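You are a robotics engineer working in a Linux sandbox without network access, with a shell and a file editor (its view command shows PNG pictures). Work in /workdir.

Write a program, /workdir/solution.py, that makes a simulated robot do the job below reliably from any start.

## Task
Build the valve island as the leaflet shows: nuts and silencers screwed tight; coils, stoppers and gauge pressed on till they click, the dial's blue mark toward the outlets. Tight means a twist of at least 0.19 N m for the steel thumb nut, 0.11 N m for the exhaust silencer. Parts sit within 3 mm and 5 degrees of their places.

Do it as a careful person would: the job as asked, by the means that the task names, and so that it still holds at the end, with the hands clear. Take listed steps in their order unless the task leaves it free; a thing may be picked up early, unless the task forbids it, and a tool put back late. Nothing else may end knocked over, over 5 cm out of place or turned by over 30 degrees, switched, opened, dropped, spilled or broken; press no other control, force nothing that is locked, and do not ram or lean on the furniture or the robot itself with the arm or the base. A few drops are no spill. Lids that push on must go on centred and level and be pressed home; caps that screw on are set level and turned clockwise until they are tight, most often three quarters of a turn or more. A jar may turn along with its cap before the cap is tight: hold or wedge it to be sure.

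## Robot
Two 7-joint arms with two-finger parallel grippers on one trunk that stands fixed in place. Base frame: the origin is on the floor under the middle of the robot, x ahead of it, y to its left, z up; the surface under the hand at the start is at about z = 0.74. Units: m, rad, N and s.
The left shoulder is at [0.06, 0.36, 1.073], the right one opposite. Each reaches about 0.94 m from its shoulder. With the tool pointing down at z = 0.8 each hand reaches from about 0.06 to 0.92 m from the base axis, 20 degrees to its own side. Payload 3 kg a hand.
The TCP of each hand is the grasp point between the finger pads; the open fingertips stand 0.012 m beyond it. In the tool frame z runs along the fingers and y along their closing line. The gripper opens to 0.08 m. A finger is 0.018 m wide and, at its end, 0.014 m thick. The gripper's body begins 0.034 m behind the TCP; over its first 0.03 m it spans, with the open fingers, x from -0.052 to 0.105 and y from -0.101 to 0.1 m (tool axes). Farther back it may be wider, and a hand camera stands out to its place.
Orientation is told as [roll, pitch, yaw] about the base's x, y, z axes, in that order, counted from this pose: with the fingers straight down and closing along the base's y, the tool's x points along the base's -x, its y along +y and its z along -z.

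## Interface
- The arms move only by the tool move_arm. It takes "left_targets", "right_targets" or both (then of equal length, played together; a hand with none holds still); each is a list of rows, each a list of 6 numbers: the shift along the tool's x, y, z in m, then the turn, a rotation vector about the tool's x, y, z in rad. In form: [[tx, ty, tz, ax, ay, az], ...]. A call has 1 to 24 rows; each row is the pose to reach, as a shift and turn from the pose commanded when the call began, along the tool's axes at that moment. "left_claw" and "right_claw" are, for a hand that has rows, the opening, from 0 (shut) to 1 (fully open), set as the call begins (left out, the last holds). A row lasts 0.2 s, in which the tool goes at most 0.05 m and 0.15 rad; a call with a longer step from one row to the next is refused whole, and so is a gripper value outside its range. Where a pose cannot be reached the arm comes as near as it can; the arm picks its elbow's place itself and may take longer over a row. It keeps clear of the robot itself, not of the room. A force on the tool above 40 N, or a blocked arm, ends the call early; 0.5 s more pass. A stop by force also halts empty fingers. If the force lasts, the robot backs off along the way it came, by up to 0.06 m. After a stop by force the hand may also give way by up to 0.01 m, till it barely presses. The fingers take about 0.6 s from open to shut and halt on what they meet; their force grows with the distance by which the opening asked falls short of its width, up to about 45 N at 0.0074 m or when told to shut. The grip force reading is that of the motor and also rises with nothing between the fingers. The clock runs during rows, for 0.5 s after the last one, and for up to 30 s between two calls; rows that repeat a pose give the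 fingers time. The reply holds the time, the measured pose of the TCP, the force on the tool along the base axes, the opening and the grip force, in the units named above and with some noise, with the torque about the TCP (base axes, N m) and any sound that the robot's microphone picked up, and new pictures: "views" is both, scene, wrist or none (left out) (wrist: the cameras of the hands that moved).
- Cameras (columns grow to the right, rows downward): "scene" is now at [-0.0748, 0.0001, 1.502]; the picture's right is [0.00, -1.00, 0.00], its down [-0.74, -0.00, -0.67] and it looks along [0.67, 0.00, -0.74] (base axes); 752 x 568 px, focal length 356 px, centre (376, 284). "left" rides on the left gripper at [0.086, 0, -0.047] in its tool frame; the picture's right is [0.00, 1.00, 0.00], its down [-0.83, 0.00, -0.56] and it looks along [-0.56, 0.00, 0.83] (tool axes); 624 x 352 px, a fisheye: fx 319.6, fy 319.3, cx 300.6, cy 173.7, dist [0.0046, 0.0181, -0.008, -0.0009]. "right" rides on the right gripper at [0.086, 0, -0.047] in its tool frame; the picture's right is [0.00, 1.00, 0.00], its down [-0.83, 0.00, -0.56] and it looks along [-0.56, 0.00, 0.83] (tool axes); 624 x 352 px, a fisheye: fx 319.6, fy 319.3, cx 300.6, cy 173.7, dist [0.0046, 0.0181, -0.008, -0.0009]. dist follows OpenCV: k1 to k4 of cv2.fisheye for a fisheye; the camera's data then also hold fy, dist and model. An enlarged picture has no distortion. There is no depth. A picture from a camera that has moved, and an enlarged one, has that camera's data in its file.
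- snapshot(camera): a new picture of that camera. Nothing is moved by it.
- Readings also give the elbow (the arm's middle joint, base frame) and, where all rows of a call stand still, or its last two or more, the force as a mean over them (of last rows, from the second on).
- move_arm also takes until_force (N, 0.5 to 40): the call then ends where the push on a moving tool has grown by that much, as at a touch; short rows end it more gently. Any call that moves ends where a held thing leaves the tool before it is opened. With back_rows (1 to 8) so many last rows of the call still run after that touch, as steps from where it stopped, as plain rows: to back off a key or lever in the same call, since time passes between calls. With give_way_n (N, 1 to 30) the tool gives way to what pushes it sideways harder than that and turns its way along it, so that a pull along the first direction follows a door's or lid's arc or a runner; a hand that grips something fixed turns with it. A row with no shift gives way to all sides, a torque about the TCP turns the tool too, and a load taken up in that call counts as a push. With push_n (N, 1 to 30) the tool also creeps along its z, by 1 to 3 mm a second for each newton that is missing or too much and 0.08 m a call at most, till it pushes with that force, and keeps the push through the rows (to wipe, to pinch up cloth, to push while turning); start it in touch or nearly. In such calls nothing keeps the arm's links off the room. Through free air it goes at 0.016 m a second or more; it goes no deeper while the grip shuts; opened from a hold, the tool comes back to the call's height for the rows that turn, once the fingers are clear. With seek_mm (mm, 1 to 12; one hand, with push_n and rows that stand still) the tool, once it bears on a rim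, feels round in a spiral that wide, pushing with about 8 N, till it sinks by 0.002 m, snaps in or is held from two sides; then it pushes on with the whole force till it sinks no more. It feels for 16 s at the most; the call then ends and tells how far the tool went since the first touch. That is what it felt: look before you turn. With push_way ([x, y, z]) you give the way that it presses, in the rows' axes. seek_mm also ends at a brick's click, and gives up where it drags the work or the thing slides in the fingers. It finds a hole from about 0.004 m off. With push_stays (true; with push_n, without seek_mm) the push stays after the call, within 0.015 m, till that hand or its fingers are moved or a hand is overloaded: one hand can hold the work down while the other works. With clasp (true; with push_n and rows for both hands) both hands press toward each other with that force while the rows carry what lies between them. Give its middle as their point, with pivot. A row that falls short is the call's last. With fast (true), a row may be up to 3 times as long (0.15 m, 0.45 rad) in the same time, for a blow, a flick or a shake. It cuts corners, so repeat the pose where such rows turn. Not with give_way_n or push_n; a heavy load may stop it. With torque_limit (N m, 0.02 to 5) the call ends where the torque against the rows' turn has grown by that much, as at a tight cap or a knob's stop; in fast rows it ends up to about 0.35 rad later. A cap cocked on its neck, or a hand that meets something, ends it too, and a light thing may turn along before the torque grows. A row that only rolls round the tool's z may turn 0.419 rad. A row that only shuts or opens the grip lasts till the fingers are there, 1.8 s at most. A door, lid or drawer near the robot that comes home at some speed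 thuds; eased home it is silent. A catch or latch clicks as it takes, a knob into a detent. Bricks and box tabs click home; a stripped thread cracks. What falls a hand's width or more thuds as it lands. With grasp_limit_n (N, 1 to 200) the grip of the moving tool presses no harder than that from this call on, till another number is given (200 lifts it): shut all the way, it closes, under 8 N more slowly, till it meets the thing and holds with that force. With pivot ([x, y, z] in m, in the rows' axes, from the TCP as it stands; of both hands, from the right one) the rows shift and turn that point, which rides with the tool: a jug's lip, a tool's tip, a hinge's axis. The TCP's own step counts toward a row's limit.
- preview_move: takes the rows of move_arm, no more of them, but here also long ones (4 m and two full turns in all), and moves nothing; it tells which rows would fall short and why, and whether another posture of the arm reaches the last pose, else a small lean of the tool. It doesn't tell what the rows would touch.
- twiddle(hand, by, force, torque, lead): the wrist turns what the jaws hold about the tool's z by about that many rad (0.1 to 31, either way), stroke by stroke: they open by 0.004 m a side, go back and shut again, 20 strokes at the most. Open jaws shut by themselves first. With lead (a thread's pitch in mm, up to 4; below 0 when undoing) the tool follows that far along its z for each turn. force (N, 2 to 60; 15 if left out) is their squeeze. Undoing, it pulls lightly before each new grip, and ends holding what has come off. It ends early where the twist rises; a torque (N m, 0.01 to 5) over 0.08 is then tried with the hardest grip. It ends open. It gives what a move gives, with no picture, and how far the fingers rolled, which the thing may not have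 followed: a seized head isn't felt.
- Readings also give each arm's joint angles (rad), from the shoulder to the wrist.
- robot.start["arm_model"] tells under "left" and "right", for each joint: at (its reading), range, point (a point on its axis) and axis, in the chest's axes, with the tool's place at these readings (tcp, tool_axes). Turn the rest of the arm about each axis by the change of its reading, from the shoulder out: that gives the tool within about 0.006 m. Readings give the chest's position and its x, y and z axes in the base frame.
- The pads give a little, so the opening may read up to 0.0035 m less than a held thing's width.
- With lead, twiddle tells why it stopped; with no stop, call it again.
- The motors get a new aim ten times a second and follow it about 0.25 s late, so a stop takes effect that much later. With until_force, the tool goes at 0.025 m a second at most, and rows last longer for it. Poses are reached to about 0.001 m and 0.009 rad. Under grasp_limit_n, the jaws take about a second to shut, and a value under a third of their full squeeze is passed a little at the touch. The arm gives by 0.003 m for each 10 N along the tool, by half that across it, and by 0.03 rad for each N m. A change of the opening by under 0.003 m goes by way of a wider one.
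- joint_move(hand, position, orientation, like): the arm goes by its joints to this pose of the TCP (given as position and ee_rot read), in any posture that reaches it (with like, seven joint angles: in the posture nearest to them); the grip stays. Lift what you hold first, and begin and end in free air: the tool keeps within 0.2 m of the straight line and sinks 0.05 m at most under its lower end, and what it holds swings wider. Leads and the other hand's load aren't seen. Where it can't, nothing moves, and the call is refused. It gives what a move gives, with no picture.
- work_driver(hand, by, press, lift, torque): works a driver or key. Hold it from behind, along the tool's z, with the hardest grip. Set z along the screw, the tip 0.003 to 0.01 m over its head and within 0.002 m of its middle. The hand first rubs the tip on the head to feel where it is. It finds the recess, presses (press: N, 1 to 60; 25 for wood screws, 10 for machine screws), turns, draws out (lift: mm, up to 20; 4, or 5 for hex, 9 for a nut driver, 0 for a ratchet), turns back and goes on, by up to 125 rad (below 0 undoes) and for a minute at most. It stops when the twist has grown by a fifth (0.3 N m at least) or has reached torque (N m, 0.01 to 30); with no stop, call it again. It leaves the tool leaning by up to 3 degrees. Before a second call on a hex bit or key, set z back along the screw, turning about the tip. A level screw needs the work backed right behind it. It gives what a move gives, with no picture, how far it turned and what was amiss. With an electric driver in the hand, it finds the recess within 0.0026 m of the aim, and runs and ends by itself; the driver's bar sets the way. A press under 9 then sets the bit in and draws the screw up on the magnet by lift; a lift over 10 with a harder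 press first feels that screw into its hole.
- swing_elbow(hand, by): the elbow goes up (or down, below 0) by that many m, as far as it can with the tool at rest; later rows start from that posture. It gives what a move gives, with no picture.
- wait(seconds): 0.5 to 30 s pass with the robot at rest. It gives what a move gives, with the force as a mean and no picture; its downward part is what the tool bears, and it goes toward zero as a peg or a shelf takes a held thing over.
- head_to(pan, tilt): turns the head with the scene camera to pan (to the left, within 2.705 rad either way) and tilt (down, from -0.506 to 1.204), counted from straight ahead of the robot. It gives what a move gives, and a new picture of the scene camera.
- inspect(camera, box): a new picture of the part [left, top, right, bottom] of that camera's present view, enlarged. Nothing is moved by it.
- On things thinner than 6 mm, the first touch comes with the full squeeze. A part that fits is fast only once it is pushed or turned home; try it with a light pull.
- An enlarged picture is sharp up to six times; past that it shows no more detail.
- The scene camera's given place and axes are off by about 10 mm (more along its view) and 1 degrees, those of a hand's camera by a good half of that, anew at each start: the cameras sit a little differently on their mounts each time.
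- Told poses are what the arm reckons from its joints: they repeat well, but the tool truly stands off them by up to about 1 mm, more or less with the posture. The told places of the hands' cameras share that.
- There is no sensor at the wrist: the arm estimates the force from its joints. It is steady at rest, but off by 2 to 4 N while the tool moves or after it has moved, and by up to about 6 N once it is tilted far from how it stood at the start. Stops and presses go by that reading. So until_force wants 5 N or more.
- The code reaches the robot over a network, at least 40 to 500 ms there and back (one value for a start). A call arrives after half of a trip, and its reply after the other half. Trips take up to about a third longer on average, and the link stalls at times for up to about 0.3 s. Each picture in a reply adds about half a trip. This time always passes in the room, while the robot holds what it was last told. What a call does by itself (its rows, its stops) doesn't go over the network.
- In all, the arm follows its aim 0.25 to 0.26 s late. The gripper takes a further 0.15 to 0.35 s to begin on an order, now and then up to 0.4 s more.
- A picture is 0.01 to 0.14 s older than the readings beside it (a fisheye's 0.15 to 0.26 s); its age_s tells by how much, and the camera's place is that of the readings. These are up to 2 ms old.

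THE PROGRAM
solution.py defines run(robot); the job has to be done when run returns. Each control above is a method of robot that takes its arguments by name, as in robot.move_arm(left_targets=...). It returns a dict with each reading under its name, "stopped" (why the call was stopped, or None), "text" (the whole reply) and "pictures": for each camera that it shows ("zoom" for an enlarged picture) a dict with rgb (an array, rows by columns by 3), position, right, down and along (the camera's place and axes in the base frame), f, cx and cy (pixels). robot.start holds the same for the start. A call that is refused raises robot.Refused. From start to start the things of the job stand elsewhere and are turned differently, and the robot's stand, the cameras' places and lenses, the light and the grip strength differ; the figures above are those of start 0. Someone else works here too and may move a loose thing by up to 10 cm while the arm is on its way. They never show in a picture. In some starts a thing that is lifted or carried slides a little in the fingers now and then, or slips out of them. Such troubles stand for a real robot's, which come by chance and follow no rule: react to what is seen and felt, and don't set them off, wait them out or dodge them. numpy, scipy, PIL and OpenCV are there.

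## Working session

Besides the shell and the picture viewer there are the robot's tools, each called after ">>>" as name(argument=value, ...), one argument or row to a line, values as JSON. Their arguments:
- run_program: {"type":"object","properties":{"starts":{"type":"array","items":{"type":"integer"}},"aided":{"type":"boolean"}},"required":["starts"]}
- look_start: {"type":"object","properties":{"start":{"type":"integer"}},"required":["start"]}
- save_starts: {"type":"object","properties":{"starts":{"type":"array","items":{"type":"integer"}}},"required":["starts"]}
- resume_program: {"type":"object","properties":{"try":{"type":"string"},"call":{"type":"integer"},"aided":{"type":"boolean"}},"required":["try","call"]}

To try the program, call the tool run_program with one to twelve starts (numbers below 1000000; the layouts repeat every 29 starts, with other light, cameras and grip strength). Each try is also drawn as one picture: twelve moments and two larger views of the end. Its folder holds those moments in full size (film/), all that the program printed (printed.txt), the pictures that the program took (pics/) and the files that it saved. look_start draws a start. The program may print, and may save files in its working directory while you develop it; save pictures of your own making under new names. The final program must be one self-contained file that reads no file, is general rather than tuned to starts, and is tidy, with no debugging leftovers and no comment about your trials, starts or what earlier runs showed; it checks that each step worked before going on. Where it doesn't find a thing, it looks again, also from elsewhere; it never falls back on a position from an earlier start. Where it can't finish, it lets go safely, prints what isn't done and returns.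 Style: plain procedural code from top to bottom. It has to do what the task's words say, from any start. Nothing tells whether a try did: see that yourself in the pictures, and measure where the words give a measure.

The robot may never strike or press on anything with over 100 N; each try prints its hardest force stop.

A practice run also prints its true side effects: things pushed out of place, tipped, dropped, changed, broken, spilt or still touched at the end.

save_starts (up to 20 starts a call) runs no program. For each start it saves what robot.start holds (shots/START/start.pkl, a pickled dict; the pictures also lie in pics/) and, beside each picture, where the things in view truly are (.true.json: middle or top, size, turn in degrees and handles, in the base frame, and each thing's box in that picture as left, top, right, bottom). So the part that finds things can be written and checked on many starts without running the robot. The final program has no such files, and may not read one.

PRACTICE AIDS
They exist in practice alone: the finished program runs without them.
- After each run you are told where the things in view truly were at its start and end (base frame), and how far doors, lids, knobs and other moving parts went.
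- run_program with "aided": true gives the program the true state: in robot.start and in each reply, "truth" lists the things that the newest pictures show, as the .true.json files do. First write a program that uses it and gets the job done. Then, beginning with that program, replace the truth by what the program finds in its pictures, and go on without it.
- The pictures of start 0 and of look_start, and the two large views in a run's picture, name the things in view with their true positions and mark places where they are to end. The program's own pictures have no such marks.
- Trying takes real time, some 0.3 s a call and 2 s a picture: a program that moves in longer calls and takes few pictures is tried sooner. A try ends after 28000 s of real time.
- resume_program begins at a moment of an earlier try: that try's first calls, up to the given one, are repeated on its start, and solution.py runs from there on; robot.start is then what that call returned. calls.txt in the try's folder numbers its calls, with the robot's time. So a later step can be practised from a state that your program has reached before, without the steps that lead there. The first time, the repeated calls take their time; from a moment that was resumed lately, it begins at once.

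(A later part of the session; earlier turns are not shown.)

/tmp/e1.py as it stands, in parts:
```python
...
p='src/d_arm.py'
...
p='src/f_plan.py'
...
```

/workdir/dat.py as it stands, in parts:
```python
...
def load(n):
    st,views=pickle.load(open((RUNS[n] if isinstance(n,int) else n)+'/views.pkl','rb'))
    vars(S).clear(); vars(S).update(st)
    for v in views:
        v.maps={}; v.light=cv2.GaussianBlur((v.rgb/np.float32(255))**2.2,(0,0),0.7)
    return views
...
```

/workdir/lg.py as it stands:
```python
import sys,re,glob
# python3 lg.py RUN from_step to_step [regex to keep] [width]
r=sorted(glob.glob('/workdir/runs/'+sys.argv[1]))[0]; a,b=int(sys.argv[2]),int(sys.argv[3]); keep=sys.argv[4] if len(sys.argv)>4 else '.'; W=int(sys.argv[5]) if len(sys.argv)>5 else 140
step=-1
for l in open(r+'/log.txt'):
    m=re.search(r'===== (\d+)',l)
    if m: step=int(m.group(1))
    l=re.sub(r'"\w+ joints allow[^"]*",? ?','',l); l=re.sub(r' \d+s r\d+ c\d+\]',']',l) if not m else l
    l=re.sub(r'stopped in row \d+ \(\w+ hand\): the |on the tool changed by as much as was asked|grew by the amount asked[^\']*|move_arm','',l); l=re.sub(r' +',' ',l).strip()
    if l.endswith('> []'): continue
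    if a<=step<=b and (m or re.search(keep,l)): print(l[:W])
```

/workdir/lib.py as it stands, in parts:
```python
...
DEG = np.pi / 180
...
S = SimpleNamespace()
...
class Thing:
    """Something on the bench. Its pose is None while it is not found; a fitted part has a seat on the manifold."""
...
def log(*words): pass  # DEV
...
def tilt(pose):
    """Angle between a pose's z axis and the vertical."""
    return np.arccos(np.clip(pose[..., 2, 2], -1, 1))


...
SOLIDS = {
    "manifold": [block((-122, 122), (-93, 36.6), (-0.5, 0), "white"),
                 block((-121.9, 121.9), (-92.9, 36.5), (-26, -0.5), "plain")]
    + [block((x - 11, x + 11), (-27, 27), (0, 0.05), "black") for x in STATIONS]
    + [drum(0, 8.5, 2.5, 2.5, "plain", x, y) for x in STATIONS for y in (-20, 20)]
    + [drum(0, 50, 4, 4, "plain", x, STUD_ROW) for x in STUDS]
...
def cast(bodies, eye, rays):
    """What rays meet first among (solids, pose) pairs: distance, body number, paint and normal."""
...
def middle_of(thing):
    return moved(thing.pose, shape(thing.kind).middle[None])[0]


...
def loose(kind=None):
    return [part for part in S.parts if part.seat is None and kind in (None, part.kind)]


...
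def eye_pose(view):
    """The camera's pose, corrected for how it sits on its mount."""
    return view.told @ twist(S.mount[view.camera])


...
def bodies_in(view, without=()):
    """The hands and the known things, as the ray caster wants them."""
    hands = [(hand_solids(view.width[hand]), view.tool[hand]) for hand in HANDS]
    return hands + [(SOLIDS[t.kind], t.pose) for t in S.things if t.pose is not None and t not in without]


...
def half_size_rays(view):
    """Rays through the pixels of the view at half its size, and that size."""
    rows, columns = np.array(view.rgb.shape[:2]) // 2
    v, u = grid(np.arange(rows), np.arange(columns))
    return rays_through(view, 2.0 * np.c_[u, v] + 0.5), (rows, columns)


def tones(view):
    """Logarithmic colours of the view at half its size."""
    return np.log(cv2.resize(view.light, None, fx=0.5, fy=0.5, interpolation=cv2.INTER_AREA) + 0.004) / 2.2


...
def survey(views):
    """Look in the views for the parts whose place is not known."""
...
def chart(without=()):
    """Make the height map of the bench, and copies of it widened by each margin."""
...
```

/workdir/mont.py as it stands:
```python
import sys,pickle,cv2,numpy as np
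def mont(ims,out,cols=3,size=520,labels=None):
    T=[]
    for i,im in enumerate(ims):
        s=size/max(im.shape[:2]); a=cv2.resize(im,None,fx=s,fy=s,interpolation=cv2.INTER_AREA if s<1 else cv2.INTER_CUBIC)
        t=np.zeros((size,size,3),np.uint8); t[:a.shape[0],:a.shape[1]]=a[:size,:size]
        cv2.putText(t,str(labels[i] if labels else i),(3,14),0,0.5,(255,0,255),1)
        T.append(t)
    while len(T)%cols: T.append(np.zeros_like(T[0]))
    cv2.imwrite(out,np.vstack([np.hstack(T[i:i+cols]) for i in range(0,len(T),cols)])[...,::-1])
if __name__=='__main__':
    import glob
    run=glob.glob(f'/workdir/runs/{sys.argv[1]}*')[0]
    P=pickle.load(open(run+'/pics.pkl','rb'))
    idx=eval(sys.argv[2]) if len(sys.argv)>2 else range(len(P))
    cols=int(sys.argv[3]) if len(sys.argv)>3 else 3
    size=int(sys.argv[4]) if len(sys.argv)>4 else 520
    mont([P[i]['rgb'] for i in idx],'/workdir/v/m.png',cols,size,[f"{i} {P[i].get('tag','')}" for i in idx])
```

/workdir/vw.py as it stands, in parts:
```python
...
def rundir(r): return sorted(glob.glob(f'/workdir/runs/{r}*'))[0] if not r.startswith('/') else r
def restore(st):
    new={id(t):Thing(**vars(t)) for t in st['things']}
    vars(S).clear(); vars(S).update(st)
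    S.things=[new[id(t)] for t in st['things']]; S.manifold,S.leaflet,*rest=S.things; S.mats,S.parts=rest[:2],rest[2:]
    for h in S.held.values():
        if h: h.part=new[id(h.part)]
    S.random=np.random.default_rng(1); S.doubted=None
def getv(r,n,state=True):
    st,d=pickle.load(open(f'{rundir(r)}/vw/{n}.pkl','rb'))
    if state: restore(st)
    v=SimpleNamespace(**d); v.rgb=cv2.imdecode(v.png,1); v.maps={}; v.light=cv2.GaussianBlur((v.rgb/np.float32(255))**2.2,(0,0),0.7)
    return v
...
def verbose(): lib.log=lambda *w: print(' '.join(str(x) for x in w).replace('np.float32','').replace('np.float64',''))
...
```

```bash
cd /workdir; python3 lg.py 016_start16 6 6 "TROUBLE|plan |locate|hold|shut" 150 | head -32; python3 lg.py 016_start7 9 9 "TROUBLE|plan |locate|hold|shut|rolls|refused|posture|led|>" 190 | head -80
```

```text
[212 v49 526s r1062 c152] ===== 6 nut [102. -14. 38.]
[215 v50] locate nut [0.8648, -0.2584, 0.7525] 0:0.91/0.41/1.53 180:0.99/0.53/1.45 14:0.86/0.37/1.35 180:0.92/0.31/1.22
[218 v51] locate nut [0.8676, -0.258, 0.7525] 180:0.78/0.45/1.41 0:0.45/0.21/0.98 0:0.42/0.18/0.93 16:0.49/0.22/0.90
[221 v52] locate nut [0.8693, -0.259, 0.7523] 178:0.96/0.46/1.48 180:0.97/0.47/1.43 0:0.81/0.35/1.42 22:0.84/0.29/1.28
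[221 v52] plan nut right stage 13.92 [0.8692, -0.259, 0.7519] [ 3.82 -1.2 -7.2 -19.71 -128.79 -9.19]
[224 v52] shut nut 0.0252
[228 v53] hold 0.38 0.44 [ 0.19 -0.04 -0.03 -0. -0.07 -0. ]
[236 v54] locate nut [0.6556, -0.3131, 0.7625] 0:0.55/0.35/1.47 94:0.67/0.27/1.23 21:0.47/0.30/1.15 180:0.50/0.33/1.06
[236 v54] TROUBLE the nut is not where it was seen before
[254 v64] locate nut [0.6607, -0.3141, 0.7603] 77:0.86/0.66/1.66 78:0.79/0.66/1.63 28:0.51/0.30/0.99 0:0.37/0.37/0.98
[254 v64] locate stopper [0.5916, -0.3744, 0.7608] 0:0.77/1.00/1.99 0:0.79/1.00/1.88 180:0.86/0.55/1.51 101:0.55/0.36/1.21
[256 v65] locate nut [0.6623, -0.3153, 0.7596] 78:0.48/0.50/1.41 81:0.44/0.27/1.27 99:0.26/0.24/0.85 23:0.26/0.18/0.85
[256 v65] TROUBLE the nut is not where it was seen before
[274 v75] locate nut [0.6607, -0.3082, 0.7605] 79:0.72/0.58/1.58 0:0.39/0.41/1.19 31:0.47/0.22/1.03 180:0.29/0.39/0.79
[276 v76] locate nut [0.661, -0.3156, 0.7599] 78:0.53/0.50/1.48 77:0.55/0.46/1.46 104:0.31/0.23/0.74 14:0.21/0.18/0.60
[276 v76] TROUBLE the nut is not where it was seen before
[294 v86] locate nut [0.661, -0.3087, 0.7605] 0:0.52/0.38/1.50 13:0.56/0.37/1.37 180:0.58/0.31/1.20 100:0.61/0.25/1.17
[294 v86] TROUBLE the nut is not where it was seen before
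[310 v96] locate nut [0.6612, -0.3086, 0.7605] 78:0.65/0.27/1.27 28:0.54/0.23/1.18 0:0.40/0.32/1.13 180:0.28/0.35/0.74
[310 v96] TROUBLE the nut is not where it was seen before
[326 v106] locate nut [0.6606, -0.3086, 0.7605] 80:0.76/0.33/1.33 0:0.39/0.43/1.14 27:0.51/0.27/1.04 180:0.27/0.44/0.77
[328 v107] locate nut [0.6619, -0.3135, 0.7601] 78:0.47/0.48/1.48 79:0.43/0.28/1.14 15:0.25/0.19/0.78 0:0.10/0.19/0.59
[328 v107] TROUBLE the nut is not where it was seen before
[346 v117] locate nut [0.6608, -0.3083, 0.7605] 86:0.70/0.50/1.50 0:0.40/0.42/1.24 24:0.45/0.30/1.09 94:0.25/0.29/0.66
[348 v118] locate nut [0.6629, -0.3154, 0.7604] 76:0.47/0.25/1.25 16:0.30/0.22/0.96 105:0.31/0.19/0.81 87:0.21/0.31/0.72
[348 v118] TROUBLE the nut is not where it was seen before
[366 v128] locate nut [0.6609, -0.3086, 0.7605] 77:0.75/0.65/1.65 0:0.44/0.38/1.13 42:0.54/0.23/1.04 180:0.35/0.40/0.81
[368 v129] locate nut [0.6612, -0.3156, 0.7596] 78:0.43/0.51/1.53 78:0.39/0.24/1.16 12:0.20/0.17/0.72 103:0.18/0.18/0.59
[368 v129] TROUBLE the nut is not where it was seen before
[287 v57 640s r1272 c145] ===== 9 silencer [-95. -66. -9.]
[287 v57] led 0.1 1.0 True
[289 v58] locate silencer [0.6938, -0.2317, 0.7599] 0:0.82/0.74/1.86 0:0.79/0.72/1.82 1:0.79/0.72/1.69 92:0.31/0.30/0.83
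[289 v58] led 0.07 1.0 True
[291 v59] locate silencer [0.694, -0.2311, 0.7599] 0:0.80/0.50/1.63 0:0.82/0.49/1.61 0:0.82/0.49/1.48 87:0.37/0.16/0.71
[291 v59] plan silencer right fit 0.6 [0.695, -0.2316, 0.7601] [ 0. 0. -31.6 -0. -0. -108.72]
[292 v59] > [([-2.2, 2.2, -0.1], -0.08, 0.0)]
[293 v59] > [([-0.9, -0.8, -0.4], -0.04, 0.1)]
[294 v59] shut silencer 0.0197
[295 v59] led 0.86 1.0 True
[295 v59] posture [ 0.26 0.62 -0.07 1.83 0.07 0.69 -2.85] [ 0.76 0.04 -0.09 2.74 0.01 0.36 1.71]
[297 v59] > joint_move []
[299 v60] hold 0.57 0.48 [ 0.48 -0.2 0.12 -0. -0.02 0. ]
[300 v60] > [([-2.4, 1.9, 0.8], 0.05, 43.4)]
[301 v60] > [([-3.3, 1.2, 0.5], 0.03, 42.8)]
[302 v60] > ['force ', ([-1.6, 1.9, 1.0], -0.08, 42.4)]
[302 v60] rolls -0.4 0.0 6.283185307179586
[302 v60] TROUBLE the hand has no room to turn the silencer
[304 v60] led 0.46 1.0 True
[308 v63] led 0.05 1.0 True
[310 v64] led 0.26 1.0 True
[312 v65] locate silencer [0.3695, -0.1189, 0.7781] 0:0.13/0.83/1.47 0:0.15/0.62/1.30 86:0.14/0.16/1.16 27:0.13/0.33/1.05
[312 v65] led 0.02 1.0 True
[314 v66] locate silencer [0.3702, -0.1177, 0.783] 0:0.40/0.74/1.71 0:0.36/0.59/1.47 91:0.36/0.16/1.16 0:0.34/0.25/1.08
[314 v66] plan silencer right fit 0.91 [0.3705, -0.1178, 0.7804] [ 0. 0. -31.6 0. -0. -78.08]
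[315 v66] > [([-1.6, 0.8, 0.7], -0.08, 0.0)]
[316 v66] > [([-1.5, 0.6, 0.5], -0.05, 0.0)]
[317 v66] shut silencer 0.0202
[318 v66] > ['force ', ([-1.4, 2.6, 2.0], -0.08, 42.7)]
[318 v66] rolls 0.0 0.0 6.283185307179586
[318 v66] TROUBLE the hand has no room to turn the silencer
[320 v66] led 0.29 1.0 True
[324 v69] led 0.09 1.0 True
[326 v70] led 0.04 1.0 True
[328 v71] locate silencer [0.3681, -0.1177, 0.7766] 0:0.15/0.63/1.74 0:0.14/0.65/1.74 0:0.11/0.57/1.40 25:0.10/0.29/1.23
[328 v71] TROUBLE the silencer is not where it was seen before
[328 v71] led 0.22 1.0 True
[332 v74] led 0.07 1.0 True
[334 v75] locate silencer [0.4644, -0.2611, 0.7524] 94:0.85/0.91/1.91 91:0.83/0.76/1.75 16:0.66/0.39/0.96 0:0.57/0.26/0.79
[334 v75] led 0.89 1.0 False
[334 v75] posture [ 0.34 0.39 0.04 2.12 -0.26 1.21 -0.24] [ 1.42 0.45 -0.92 2.63 2.56 0.28 -2.11]
[336 v75] > joint_move []
[338 v76] locate silencer [0.4653, -0.2622, 0.752] 96:0.70/0.59/1.59 92:0.72/0.55/1.55 75:0.51/0.23/0.88 180:0.11/0.14/0.24
[338 v76] plan silencer right stage 3.68 [0.4654, -0.2616, 0.7513] [ 1.61 -7.84 -33.8 -56.9 46.37 89.31]
[339 v76] > [([-0.4, -0.4, -0.9], 0.02, 0.0)]
[340 v76] > [([0.0, -0.1, -0.5], 0.04, 0.0)]
[341 v76] shut silencer 0.0197
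[342 v76] led 0.79 1.0 True
[342 v76] posture [ 1.39 0.39 -0.93 2.58 2.65 0.23 -2.22] [-0.43 0.93 0.02 1.37 0.45 1.89 0.38]
[344 v76] refused [ 0.38 -0.12 0.06 2.56 2.48 -0.22 -2.25] [-0.43 0.75 0.01 1.4 0.48 2.03 0.45]
[345 v76] refused [ 0.38 -0.12 0.06 2.56 2.48 -0.22 -2.25] [ 0.21 0.1 0.02 2.27 1.98 0.35 -1.57]
[346 v76] refused [ 0.38 -0.12 0.06 2.56 2.48 -0.22 -2.25] [-0. 0.31 0.01 1.98 1.48 0.91 -0.9 ]
[347 v76] refused [ 0.38 -0.12 0.06 2.56 2.48 -0.22 -2.25] [-0.21 0.53 0.01 1.69 0.98 1.47 -0.23]
[348 v76] refused [ 0.38 -0.12 0.06 2.56 2.48 -0.22 -2.25] [-0.42 0.75 0. 1.4 0.48 2.03 0.45]
[348 v76] TROUBLE the right arm finds no way to change its posture
[349 v76] led 5.38 0.98 False
[349 v76] posture [ 0.61 -0.17 -0.2 2.5 2.63 -0.32 -2.47] [ 0.33 1.03 -0.02 1.18 -0.37 2.01 -0.35]
[351 v76] refused [ 0.61 -0.17 -0.2 2.5 2.63 -0.32 -2.47] [ 0.33 0.85 -0.01 1.21 -0.41 2.15 -0.4 ]
[352 v76] refused [ 0.61 -0.17 -0.2 2.5 2.63 -0.32 -2.47] [ 0.45 0.08 -0.06 2.18 1.87 0.29 -1.95]
[353 v76] refused [ 0.61 -0.17 -0.2 2.5 2.63 -0.32 -2.47] [ 0.41 0.34 -0.04 1.86 1.09 0.9 -1.43]
[354 v76] refused [ 0.61 -0.17 -0.2 2.5 2.63 -0.32 -2.47] [ 0.37 0.58 -0.02 1.53 0.34 1.54 -0.9 ]
[355 v76] refused [ 0.61 -0.17 -0.2 2.5 2.63 -0.32 -2.47] [ 0.33 0.85 -0. 1.21 -0.41 2.15 -0.4 ]
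[355 v76] TROUBLE the right arm finds no way to change its posture
[356 v76] led 0.75 1.0 True
[356 v76] posture [ 0.68 -0.22 -0.28 2.46 2.69 -0.41 -2.55] [-0.44 0.87 0.02 1.48 0.38 1.87 0.32]
[358 v76] refused [ 0.68 -0.22 -0.28 2.46 2.69 -0.4 -2.55] [-0.44 0.68 0.01 1.5 0.41 2.02 0.37]
[359 v76] refused [ 0.68 -0.22 -0.28 2.46 2.69 -0.4 -2.55] [ 0.28 0. -0.08 2.22 2.12 0.2 -1.82]
[360 v76] refused [ 0.68 -0.22 -0.28 2.46 2.69 -0.4 -2.55] [ 0.04 0.23 -0.05 1.98 1.54 0.79 -1.09]
[361 v76] refused [ 0.68 -0.22 -0.28 2.46 2.69 -0.4 -2.55] [-0.19 0.46 -0.02 1.74 0.97 1.4 -0.35]
[362 v76] refused [ 0.68 -0.22 -0.28 2.46 2.69 -0.4 -2.55] [-0.44 0.68 0. 1.5 0.41 2.02 0.37]
[362 v76] TROUBLE the right arm finds no way to change its posture
[363 v76] led 0.78 1.0 True
[363 v76] posture [ 0.73 -0.27 -0.32 2.41 2.72 -0.49 -2.6 ] [-0.38 1.03 0.01 1.17 0.27 2.05 0.25]
[365 v76] refused [ 0.73 -0.27 -0.32 2.41 2.72 -0.49 -2.6 ] [-0.38 0.86 0.01 1.19 0.29 2.19 0.29]
[366 v76] refused [ 0.73 -0.27 -0.32 2.41 2.72 -0.49 -2.6 ] [ 0.3 0.01 -0.09 2.1 2.11 0.18 -1.88]
[367 v76] refused [ 0.73 -0.27 -0.32 2.41 2.72 -0.49 -2.6 ] [ 0.08 0.29 -0.06 1.8 1.48 0.83 -1.15]
[368 v76] refused [ 0.73 -0.27 -0.32 2.41 2.72 -0.49 -2.6 ] [-0.14 0.57 -0.03 1.5 0.88 1.51 -0.42]
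[369 v76] refused [ 0.73 -0.27 -0.32 2.41 2.72 -0.49 -2.6 ] [-0.38 0.86 0. 1.19 0.3 2.19 0.29]
[369 v76] TROUBLE the right arm finds no way to change its posture
[370 v76] led 0.8 1.0 TrueException ignored on flushing sys.stdout:
BrokenPipeError: [Errno 32] Broken pipe
```

```bash
cd /workdir; cat > t33.py <<'E'
from vw import *
ims=[getv('016_start16',n).rgb for n in (53,63,64,74)]+[getv('016_start7',n).rgb for n in (59,64,65,75)]
mont(ims,'v/m.png',4,440,[53,63,64,74,59,64,65,75])
E
python3 t33.py; grep -h -A1 "joint_move" runs/016_start7/calls.txt | sed -n '1,30p' | cut -c1-200 | tail -8; for r in 8 0 1 10 16 7; do echo $r led $(grep -c "\] led" runs/016_start$r/log.txt) posture $(grep -c "\] posture" runs/016_start$r/log.txt) refused $(grep -c "\] refused" runs/016_start$r/log.txt); done
```

```text
255 594.7 s joint_move
256 596.0 s move_arm
--
297 663.2 s joint_move
298 664.7 s move_arm
--
336 776.2 s joint_move
337 778.4 s move_arm
8 led 90 posture 7 refused 0
0 led 93 posture 6 refused 0
1 led 95 posture 9 refused 0
10 led 106 posture 12 refused 0
16 led 100 posture 8 refused 0
7 led 67 posture 13 refused 25
```

View /workdir/v/m.png

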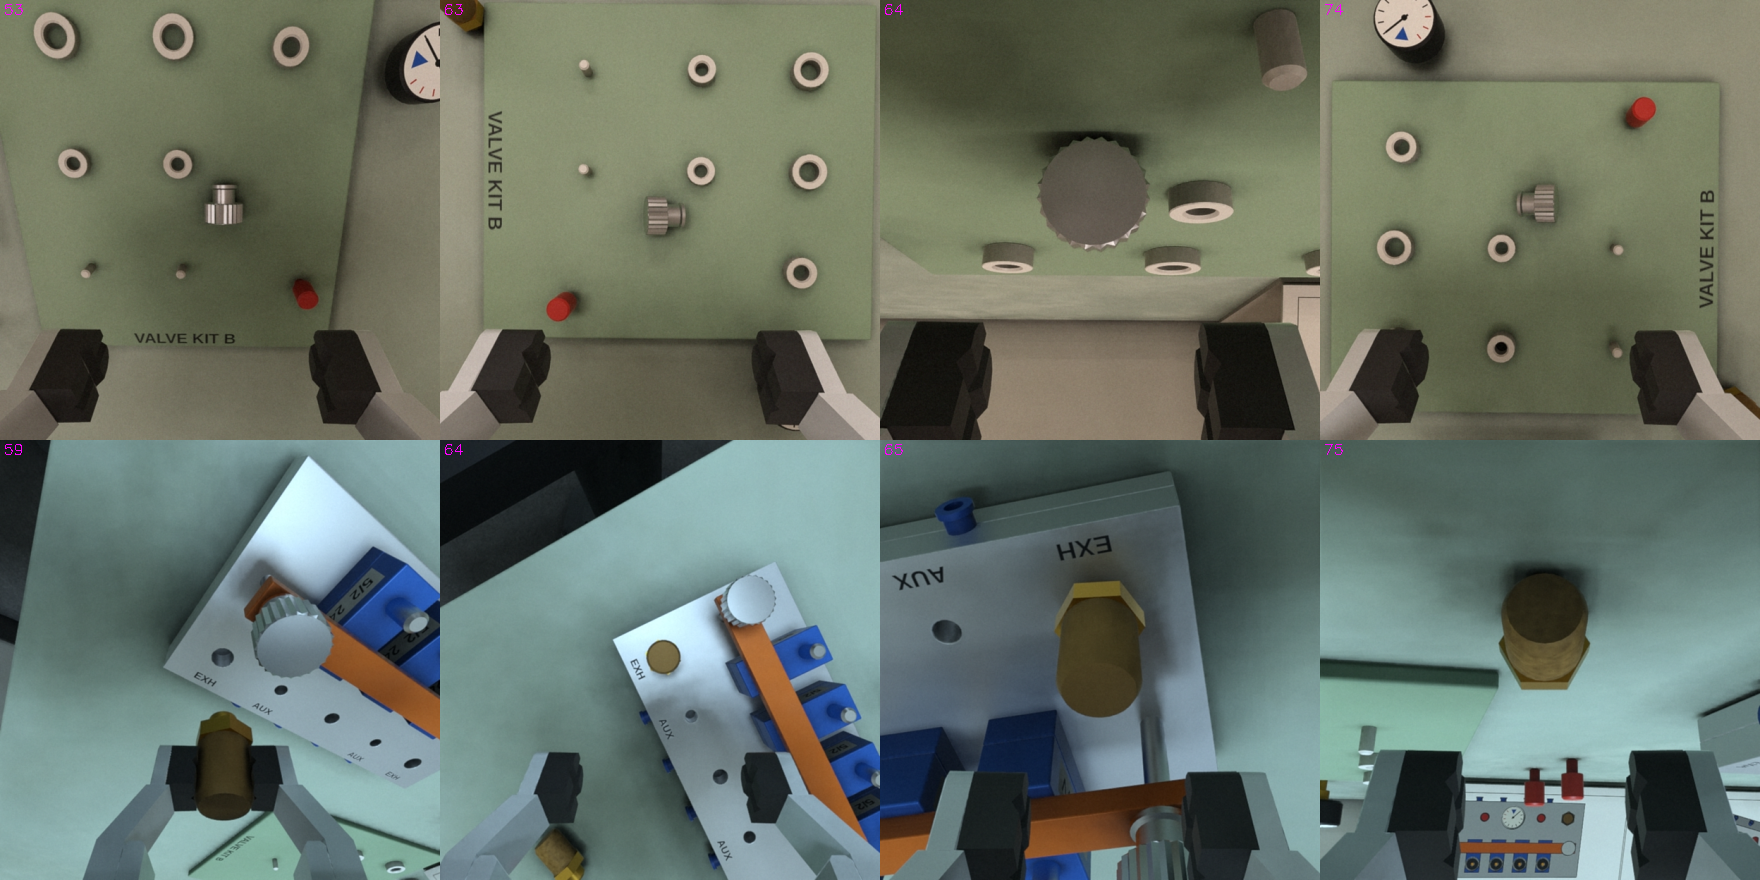

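```bash
cd /workdir; cat > t35.py <<'E'
from vw import *
import re
# hue statistics of silencer paints in hand views where the silencer was located
for run in ['016_start7','016_start8','016_start0','016_start1','016_start10','015_start2','015_start6','015_start12','015_start19']:
    idx=sorted({int(m.group(1))-1 for l in open(rundir(run)+'/log.txt') if (m:=re.search(r' v(\d+) .*(locate|seated) silencer',l))})[:6]
    out=[]
    for n in idx:
        v=getv(run,n); rays,size=half_size_rays(v)
        sil=[p for p in S.parts if p.kind=='silencer' and p.pose is not None]
        d,b,paints,nrm=cast([(SOLIDS['silencer'],p.pose) for p in sil]+bodies_in(v,sil),eye_pose(v)[:3,3],rays)
        t=(tones(v)-S.white[v.camera]).reshape(-1,3)[(paints=='brown')]
        if len(t)<20: continue
        red,blue=t[:,0]-t[:,1]-.08,t[:,2]-t[:,1]-.1
        out.append(f'h{np.median(np.arctan2(blue,red))/DEG:.0f} s{np.median(np.hypot(red,blue)):.2f} r{np.median(red):.2f}')
    print(run,' | '.join(out))
E
python3 t35.py; python3 lg.py 016_start1 11 14 "TROUBLE|plan |locate" 150 | head -24
```

```text
016_start7 h-64 s0.58 r0.25 | h-64 s0.61 r0.27 | h-63 s0.54 r0.24 | h-64 s0.60 r0.26 | h-63 s0.54 r0.24 | h-65 s0.62 r0.26
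016_start8 h-64 s0.51 r0.22 | h-64 s0.62 r0.27 | h-61 s0.54 r0.27 | h-60 s0.51 r0.26 | h-61 s0.61 r0.28 | h-64 s0.55 r0.24
016_start0 h-65 s0.51 r0.22 | h-64 s0.62 r0.27 | h-63 s0.54 r0.25 | h-63 s0.56 r0.26 | h-64 s0.63 r0.27 | h-66 s0.57 r0.23
016_start1 h-66 s0.58 r0.23 | h-64 s0.60 r0.26 | h-63 s0.61 r0.27 | h-61 s0.53 r0.26 | h-63 s0.59 r0.27 | h-65 s0.55 r0.23
016_start10 h-64 s0.55 r0.24 | h-65 s0.58 r0.25 | h-61 s0.55 r0.27 | h-62 s0.58 r0.27 | h-63 s0.64 r0.28 | h-63 s0.53 r0.24
015_start2 h-63 s0.56 r0.26 | h-62 s0.58 r0.27 | h-59 s0.54 r0.27 | h-59 s0.56 r0.29 | h-61 s0.63 r0.30 | h-63 s0.56 r0.25
015_start6 h-65 s0.51 r0.21 | h-64 s0.61 r0.27 | h-62 s0.54 r0.26 | h-61 s0.50 r0.25 | h-63 s0.60 r0.28 | h-64 s0.54 r0.24
015_start12 h-65 s0.49 r0.21 | h-64 s0.62 r0.28 | h-61 s0.54 r0.26 | h-59 s0.51 r0.26 | h-62 s0.59 r0.28 | h-118 s0.15 r-0.07
015_start19 h-63 s0.54 r0.24 | h-63 s0.59 r0.26 | h-59 s0.51 r0.26 | h-60 s0.52 r0.26 | h-62 s0.59 r0.28 | h-62 s0.50 r0.24
[798 v98 1636s r2752 c209] ===== 11 coil [-60. 14. 30.]
[802 v99] locate coil [0.6691, 0.4553, 0.7529] 0:0.82/0.92/2.05 0:0.82/0.92/2.03 1:0.82/0.92/1.92 180:0.73/0.80/1.63
[804 v100] locate coil [0.6688, 0.4556, 0.7527] 0:0.88/0.79/1.91 0:0.85/0.79/1.89 1:0.88/0.78/1.78 180:0.69/0.43/1.18
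[804 v100] plan coil left fit 0.95 [0.6685, 0.4555, 0.7526] [ 0. 0. -17.8 0. -0. -15.89]
[817 v102 1678s r2804 c216] ===== 12 coil [-20. 14. 30.]
[819 v103] locate coil [0.5509, 0.0502, 0.7529] 0:0.77/0.93/2.05 0:0.75/0.93/2.04 3:0.73/0.93/1.88
[821 v104] locate coil [0.55, 0.0511, 0.7527] 1:0.81/0.79/1.76 0:0.84/0.60/1.72 0:0.80/0.63/1.70 180:0.22/0.48/0.69
[821 v104] plan coil left fit 1.37 [0.55, 0.0506, 0.7522] [ 0. 0. -24.4 0. -0. -48.63]
[834 v106 1712s r2856 c223] ===== 13 coil [20. 14. 30.]
[836 v107] locate coil [0.7795, 0.106, 0.7529] 0:0.80/0.93/2.02 0:0.75/0.93/1.99 1:0.81/0.93/1.93
[838 v108] locate coil [0.7798, 0.1063, 0.7528] 0:0.87/0.79/1.92 0:0.87/0.79/1.91 1:0.87/0.78/1.76 180:0.39/0.46/0.86
[838 v108] plan coil left fit 1.68 [0.7798, 0.1064, 0.752] [ 0. 0. -24.4 0. -0. 6.63]
[853 v110 1754s r2917 c233] ===== 14 coil [60. 14. 30.]
[853 v110] TROUBLE no hand finds room to take a coil
[859 v114] locate coil [0.6109, 0.2131, 0.7609] 0:0.84/0.93/2.04 0:0.79/0.93/2.00 1:0.84/0.93/1.93 180:0.57/0.84/1.47
[861 v115] locate coil [0.612, 0.2129, 0.7607] 1:0.86/0.77/1.77 0:0.86/0.57/1.68 0:0.82/0.56/1.64 180:0.60/0.45/1.11
[861 v115] plan coil left fit 1.62 [0.6116, 0.213, 0.7598] [ 0. 0. -24.4 -0. -0. -98.23]
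```

```bash
cd /workdir; cat > t36.py <<'E'
from vw import *
restore(pickle.load(open('runs/016_start1/state_853.pkl','rb'))); chart()
for p in loose(): print(p.kind, None if p.pose is None else (middle_of(p).round(3), round(tilt(p.pose)/DEG)))
for n in (14,97,101,105,106,109):
    v=getv('016_start1',n); print(n,[None if p.pose is None else middle_of(p).round(3).tolist() for p in loose('coil')])
E
python3 t36.py; grep -h "locate coil" runs/016_start1/log.txt | head -5 | cut -c1-170
```

```text
coil (array([0.61, 0.21, 0.76]), 0)
stopper (array([ 0.82, -0.22,  0.75]), 0)
stopper (array([ 0.58, -0.03,  0.75]), 0)
gauge (array([0.61, 0.22, 0.77]), 85)
14 [None, None, None, None]
97 [[0.611, 0.213, 0.761], [0.669, 0.455, 0.753], [0.779, 0.106, 0.753], [0.551, 0.05, 0.753]]
101 [[0.611, 0.213, 0.761], [0.72, 0.06, 0.809], [0.779, 0.106, 0.753], [0.551, 0.05, 0.753]]
105 [[0.611, 0.213, 0.761], [0.779, 0.106, 0.753], [0.72, 0.02, 0.809]]
106 [[0.611, 0.213, 0.761], [0.779, 0.106, 0.753]]
109 [[0.611, 0.213, 0.761], [0.721, -0.02, 0.809]]
[802 v99 1649s r2768 c212] locate coil [0.6691, 0.4553, 0.7529] 0:0.82/0.92/2.05 0:0.82/0.92/2.03 1:0.82/0.92/1.92 180:0.73/0.80/1.63
[804 v100 1653s r2773 c214] locate coil [0.6688, 0.4556, 0.7527] 0:0.88/0.79/1.91 0:0.85/0.79/1.89 1:0.88/0.78/1.78 180:0.69/0.43/1.18
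[819 v103 1683s r2810 c218] locate coil [0.5509, 0.0502, 0.7529] 0:0.77/0.93/2.05 0:0.75/0.93/2.04 3:0.73/0.93/1.88
[821 v104 1686s r2816 c219] locate coil [0.55, 0.0511, 0.7527] 1:0.81/0.79/1.76 0:0.84/0.60/1.72 0:0.80/0.63/1.70 180:0.22/0.48/0.69
[836 v107 1719s r2866 c227] locate coil [0.7795, 0.106, 0.7529] 0:0.80/0.93/2.02 0:0.75/0.93/1.99 1:0.81/0.93/1.93
```

```bash
cd /workdir; cat > t36.py <<'E'
from vw import *
last=0
for n in range(12,135):
    try: st,d=pickle.load(open(f'runs/016_start1/vw/{n}.pkl','rb'))
    except: break
    restore(st); g=[p for p in S.parts if p.kind=='gauge'][0]; s=None if g.pose is None else (middle_of(g).round(2).tolist(),round(tilt(g.pose)/DEG))
    if s!=last: print(n,d['camera'],s)
    last=s
E
python3 t36.py; grep -h "locate gauge" runs/016_start1/log.txt | head -5 | cut -c1-170
```

```text
12 scene None
15 left ([0.81, -0.35, 0.77], 0)
24 left None
25 left ([0.61, 0.22, 0.77], 85)
113 left ([0.82, -0.35, 0.76], 0)
127 right ([0.64, 0.0, 0.83], 0)
128 right ([0.64, -0.0, 0.77], 0)
[914 v126 1901s r3108 c277] locate gauge [0.8216, -0.3494, 0.7581] 0:0.71/0.99/2.11 2:0.72/0.99/1.99 0:0.58/0.99/1.94
[916 v127 1906s r3116 c279] locate gauge [0.8212, -0.35, 0.758] 0:0.81/0.82/1.94 0:0.80/0.82/1.92 1:0.82/0.89/1.89
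```

```bash
cd /workdir; cat > t36.py <<'E'
from vw import *
verbose()
vs=[getv('016_start1',n) for n in (21,22,23)]
print([v.camera for v in vs])
for p in loose(): p.pose=None
S.finds=[]
survey(vs)
for k,f in S.finds:
    if k in('gauge','coil'): print(k,middle_of(Thing(k,f.pose)).round(2),round(tilt(f.pose)/DEG),round(f.share,2),round(f.edges,2))
print([(p.kind,p.pose is not None) for p in loose() if p.pose is None])
v=getv('016_start1',24); ims=[x.rgb for x in vs]+[v.rgb]; mont(ims,'v/m.png',4,480,[21,22,23,24])
E
python3 t36.py;  python3 lg.py 016_start1 0 1 "TROUBLE|plan |locate|manifold" 150 | head -24
```

```text
['scene', 'scene', 'scene']
gauge [ 0.82 -0.35  0.76] 0 0.74 0.91
coil [0.55 0.05 0.75] 0 0.64 0.76
coil [0.61 0.21 0.76] 0 0.58 0.74
coil [0.67 0.46 0.75] 0 0.63 0.74
coil [0.78 0.11 0.75] 0 0.44 0.72
coil [0.5  0.29 0.76] 39 0.04 0.19
coil [0.74 0.41 0.76] 77 0.1 0.23
[]
[31 v15 71s r278 c71] ===== 0 valve [-60. 0. 0.]
[33 v16] locate valve [0.7871, 0.2543, 0.7709] 0:0.94/0.92/2.06 0:0.94/0.92/2.04 6:0.89/0.70/1.69 0:0.80/0.54/1.50
[35 v17] locate valve [0.7883, 0.2542, 0.7709] 0:0.86/0.80/1.94 0:0.86/0.80/1.92 1:0.86/0.81/1.81 0:0.76/0.62/1.62
[35 v17] plan valve left fit 0.62 [0.7881, 0.2546, 0.7708] [ 0. 0. -22. 0. -0. 0.]
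[41 v18] manifold left 0.98 [-0.1 0.23 0.1 0.03 0.05 -0.05]
[47 v19] manifold left 0.96 [ 0.05 -0.14 -0.39 0.13 0.03 -0. ]
[47 v19 139s r366 c80] ===== 1 valve [-20. 0. 0.]
[51 v20] locate valve [0.7349, 0.4812, 0.7629] 0:0.72/0.89/2.03 0:0.72/0.89/2.01 0:0.72/0.88/1.87 0:0.64/0.72/1.69
[53 v21] locate valve [0.7362, 0.4813, 0.7629] 0:0.68/0.81/1.95 0:0.68/0.81/1.93 1:0.69/0.82/1.82 0:0.61/0.66/1.67
[53 v21] plan valve left fit 0.58 [0.7363, 0.4815, 0.7627] [ 0. 0. -22. 0. -0. 0.]
[58 v21] TROUBLE the valve has left the fingers
[65 v24] manifold scene 0.88 [ 0.09 0.11 0. 0. -0. 0.06]
[67 v25] manifold left 0.91 [ 0.51 -0.02 0.09 0.01 -0.11 0.04]
[71 v26] locate valve [0.6982, 0.2962, 0.7709] 0:0.56/0.83/1.83 0:0.56/0.84/1.82 20:0.82/0.66/1.66 0:0.48/0.68/1.53
[71 v26] locate bar [0.5236, 0.2297, 0.7526] 0:0.44/0.90/2.02 2:0.42/0.75/1.69 2:0.42/0.28/1.24
[73 v27] locate valve [0.6991, 0.296, 0.7709] 0:0.61/0.79/1.93 0:0.61/0.79/1.91 1:0.61/0.82/1.82 0:0.55/0.63/1.65
[73 v27] plan valve left fit 0.58 [0.6991, 0.2962, 0.7706] [ 0. 0. -22. 0. -0. 0.]
[79 v28] manifold left 0.87 [-0.68 -0.14 0.3 -0.04 -0.05 -0.13]
[86 v29] manifold left 0.84 [-0.15 0.1 0.15 -0.03 -0.12 -0.03]
```

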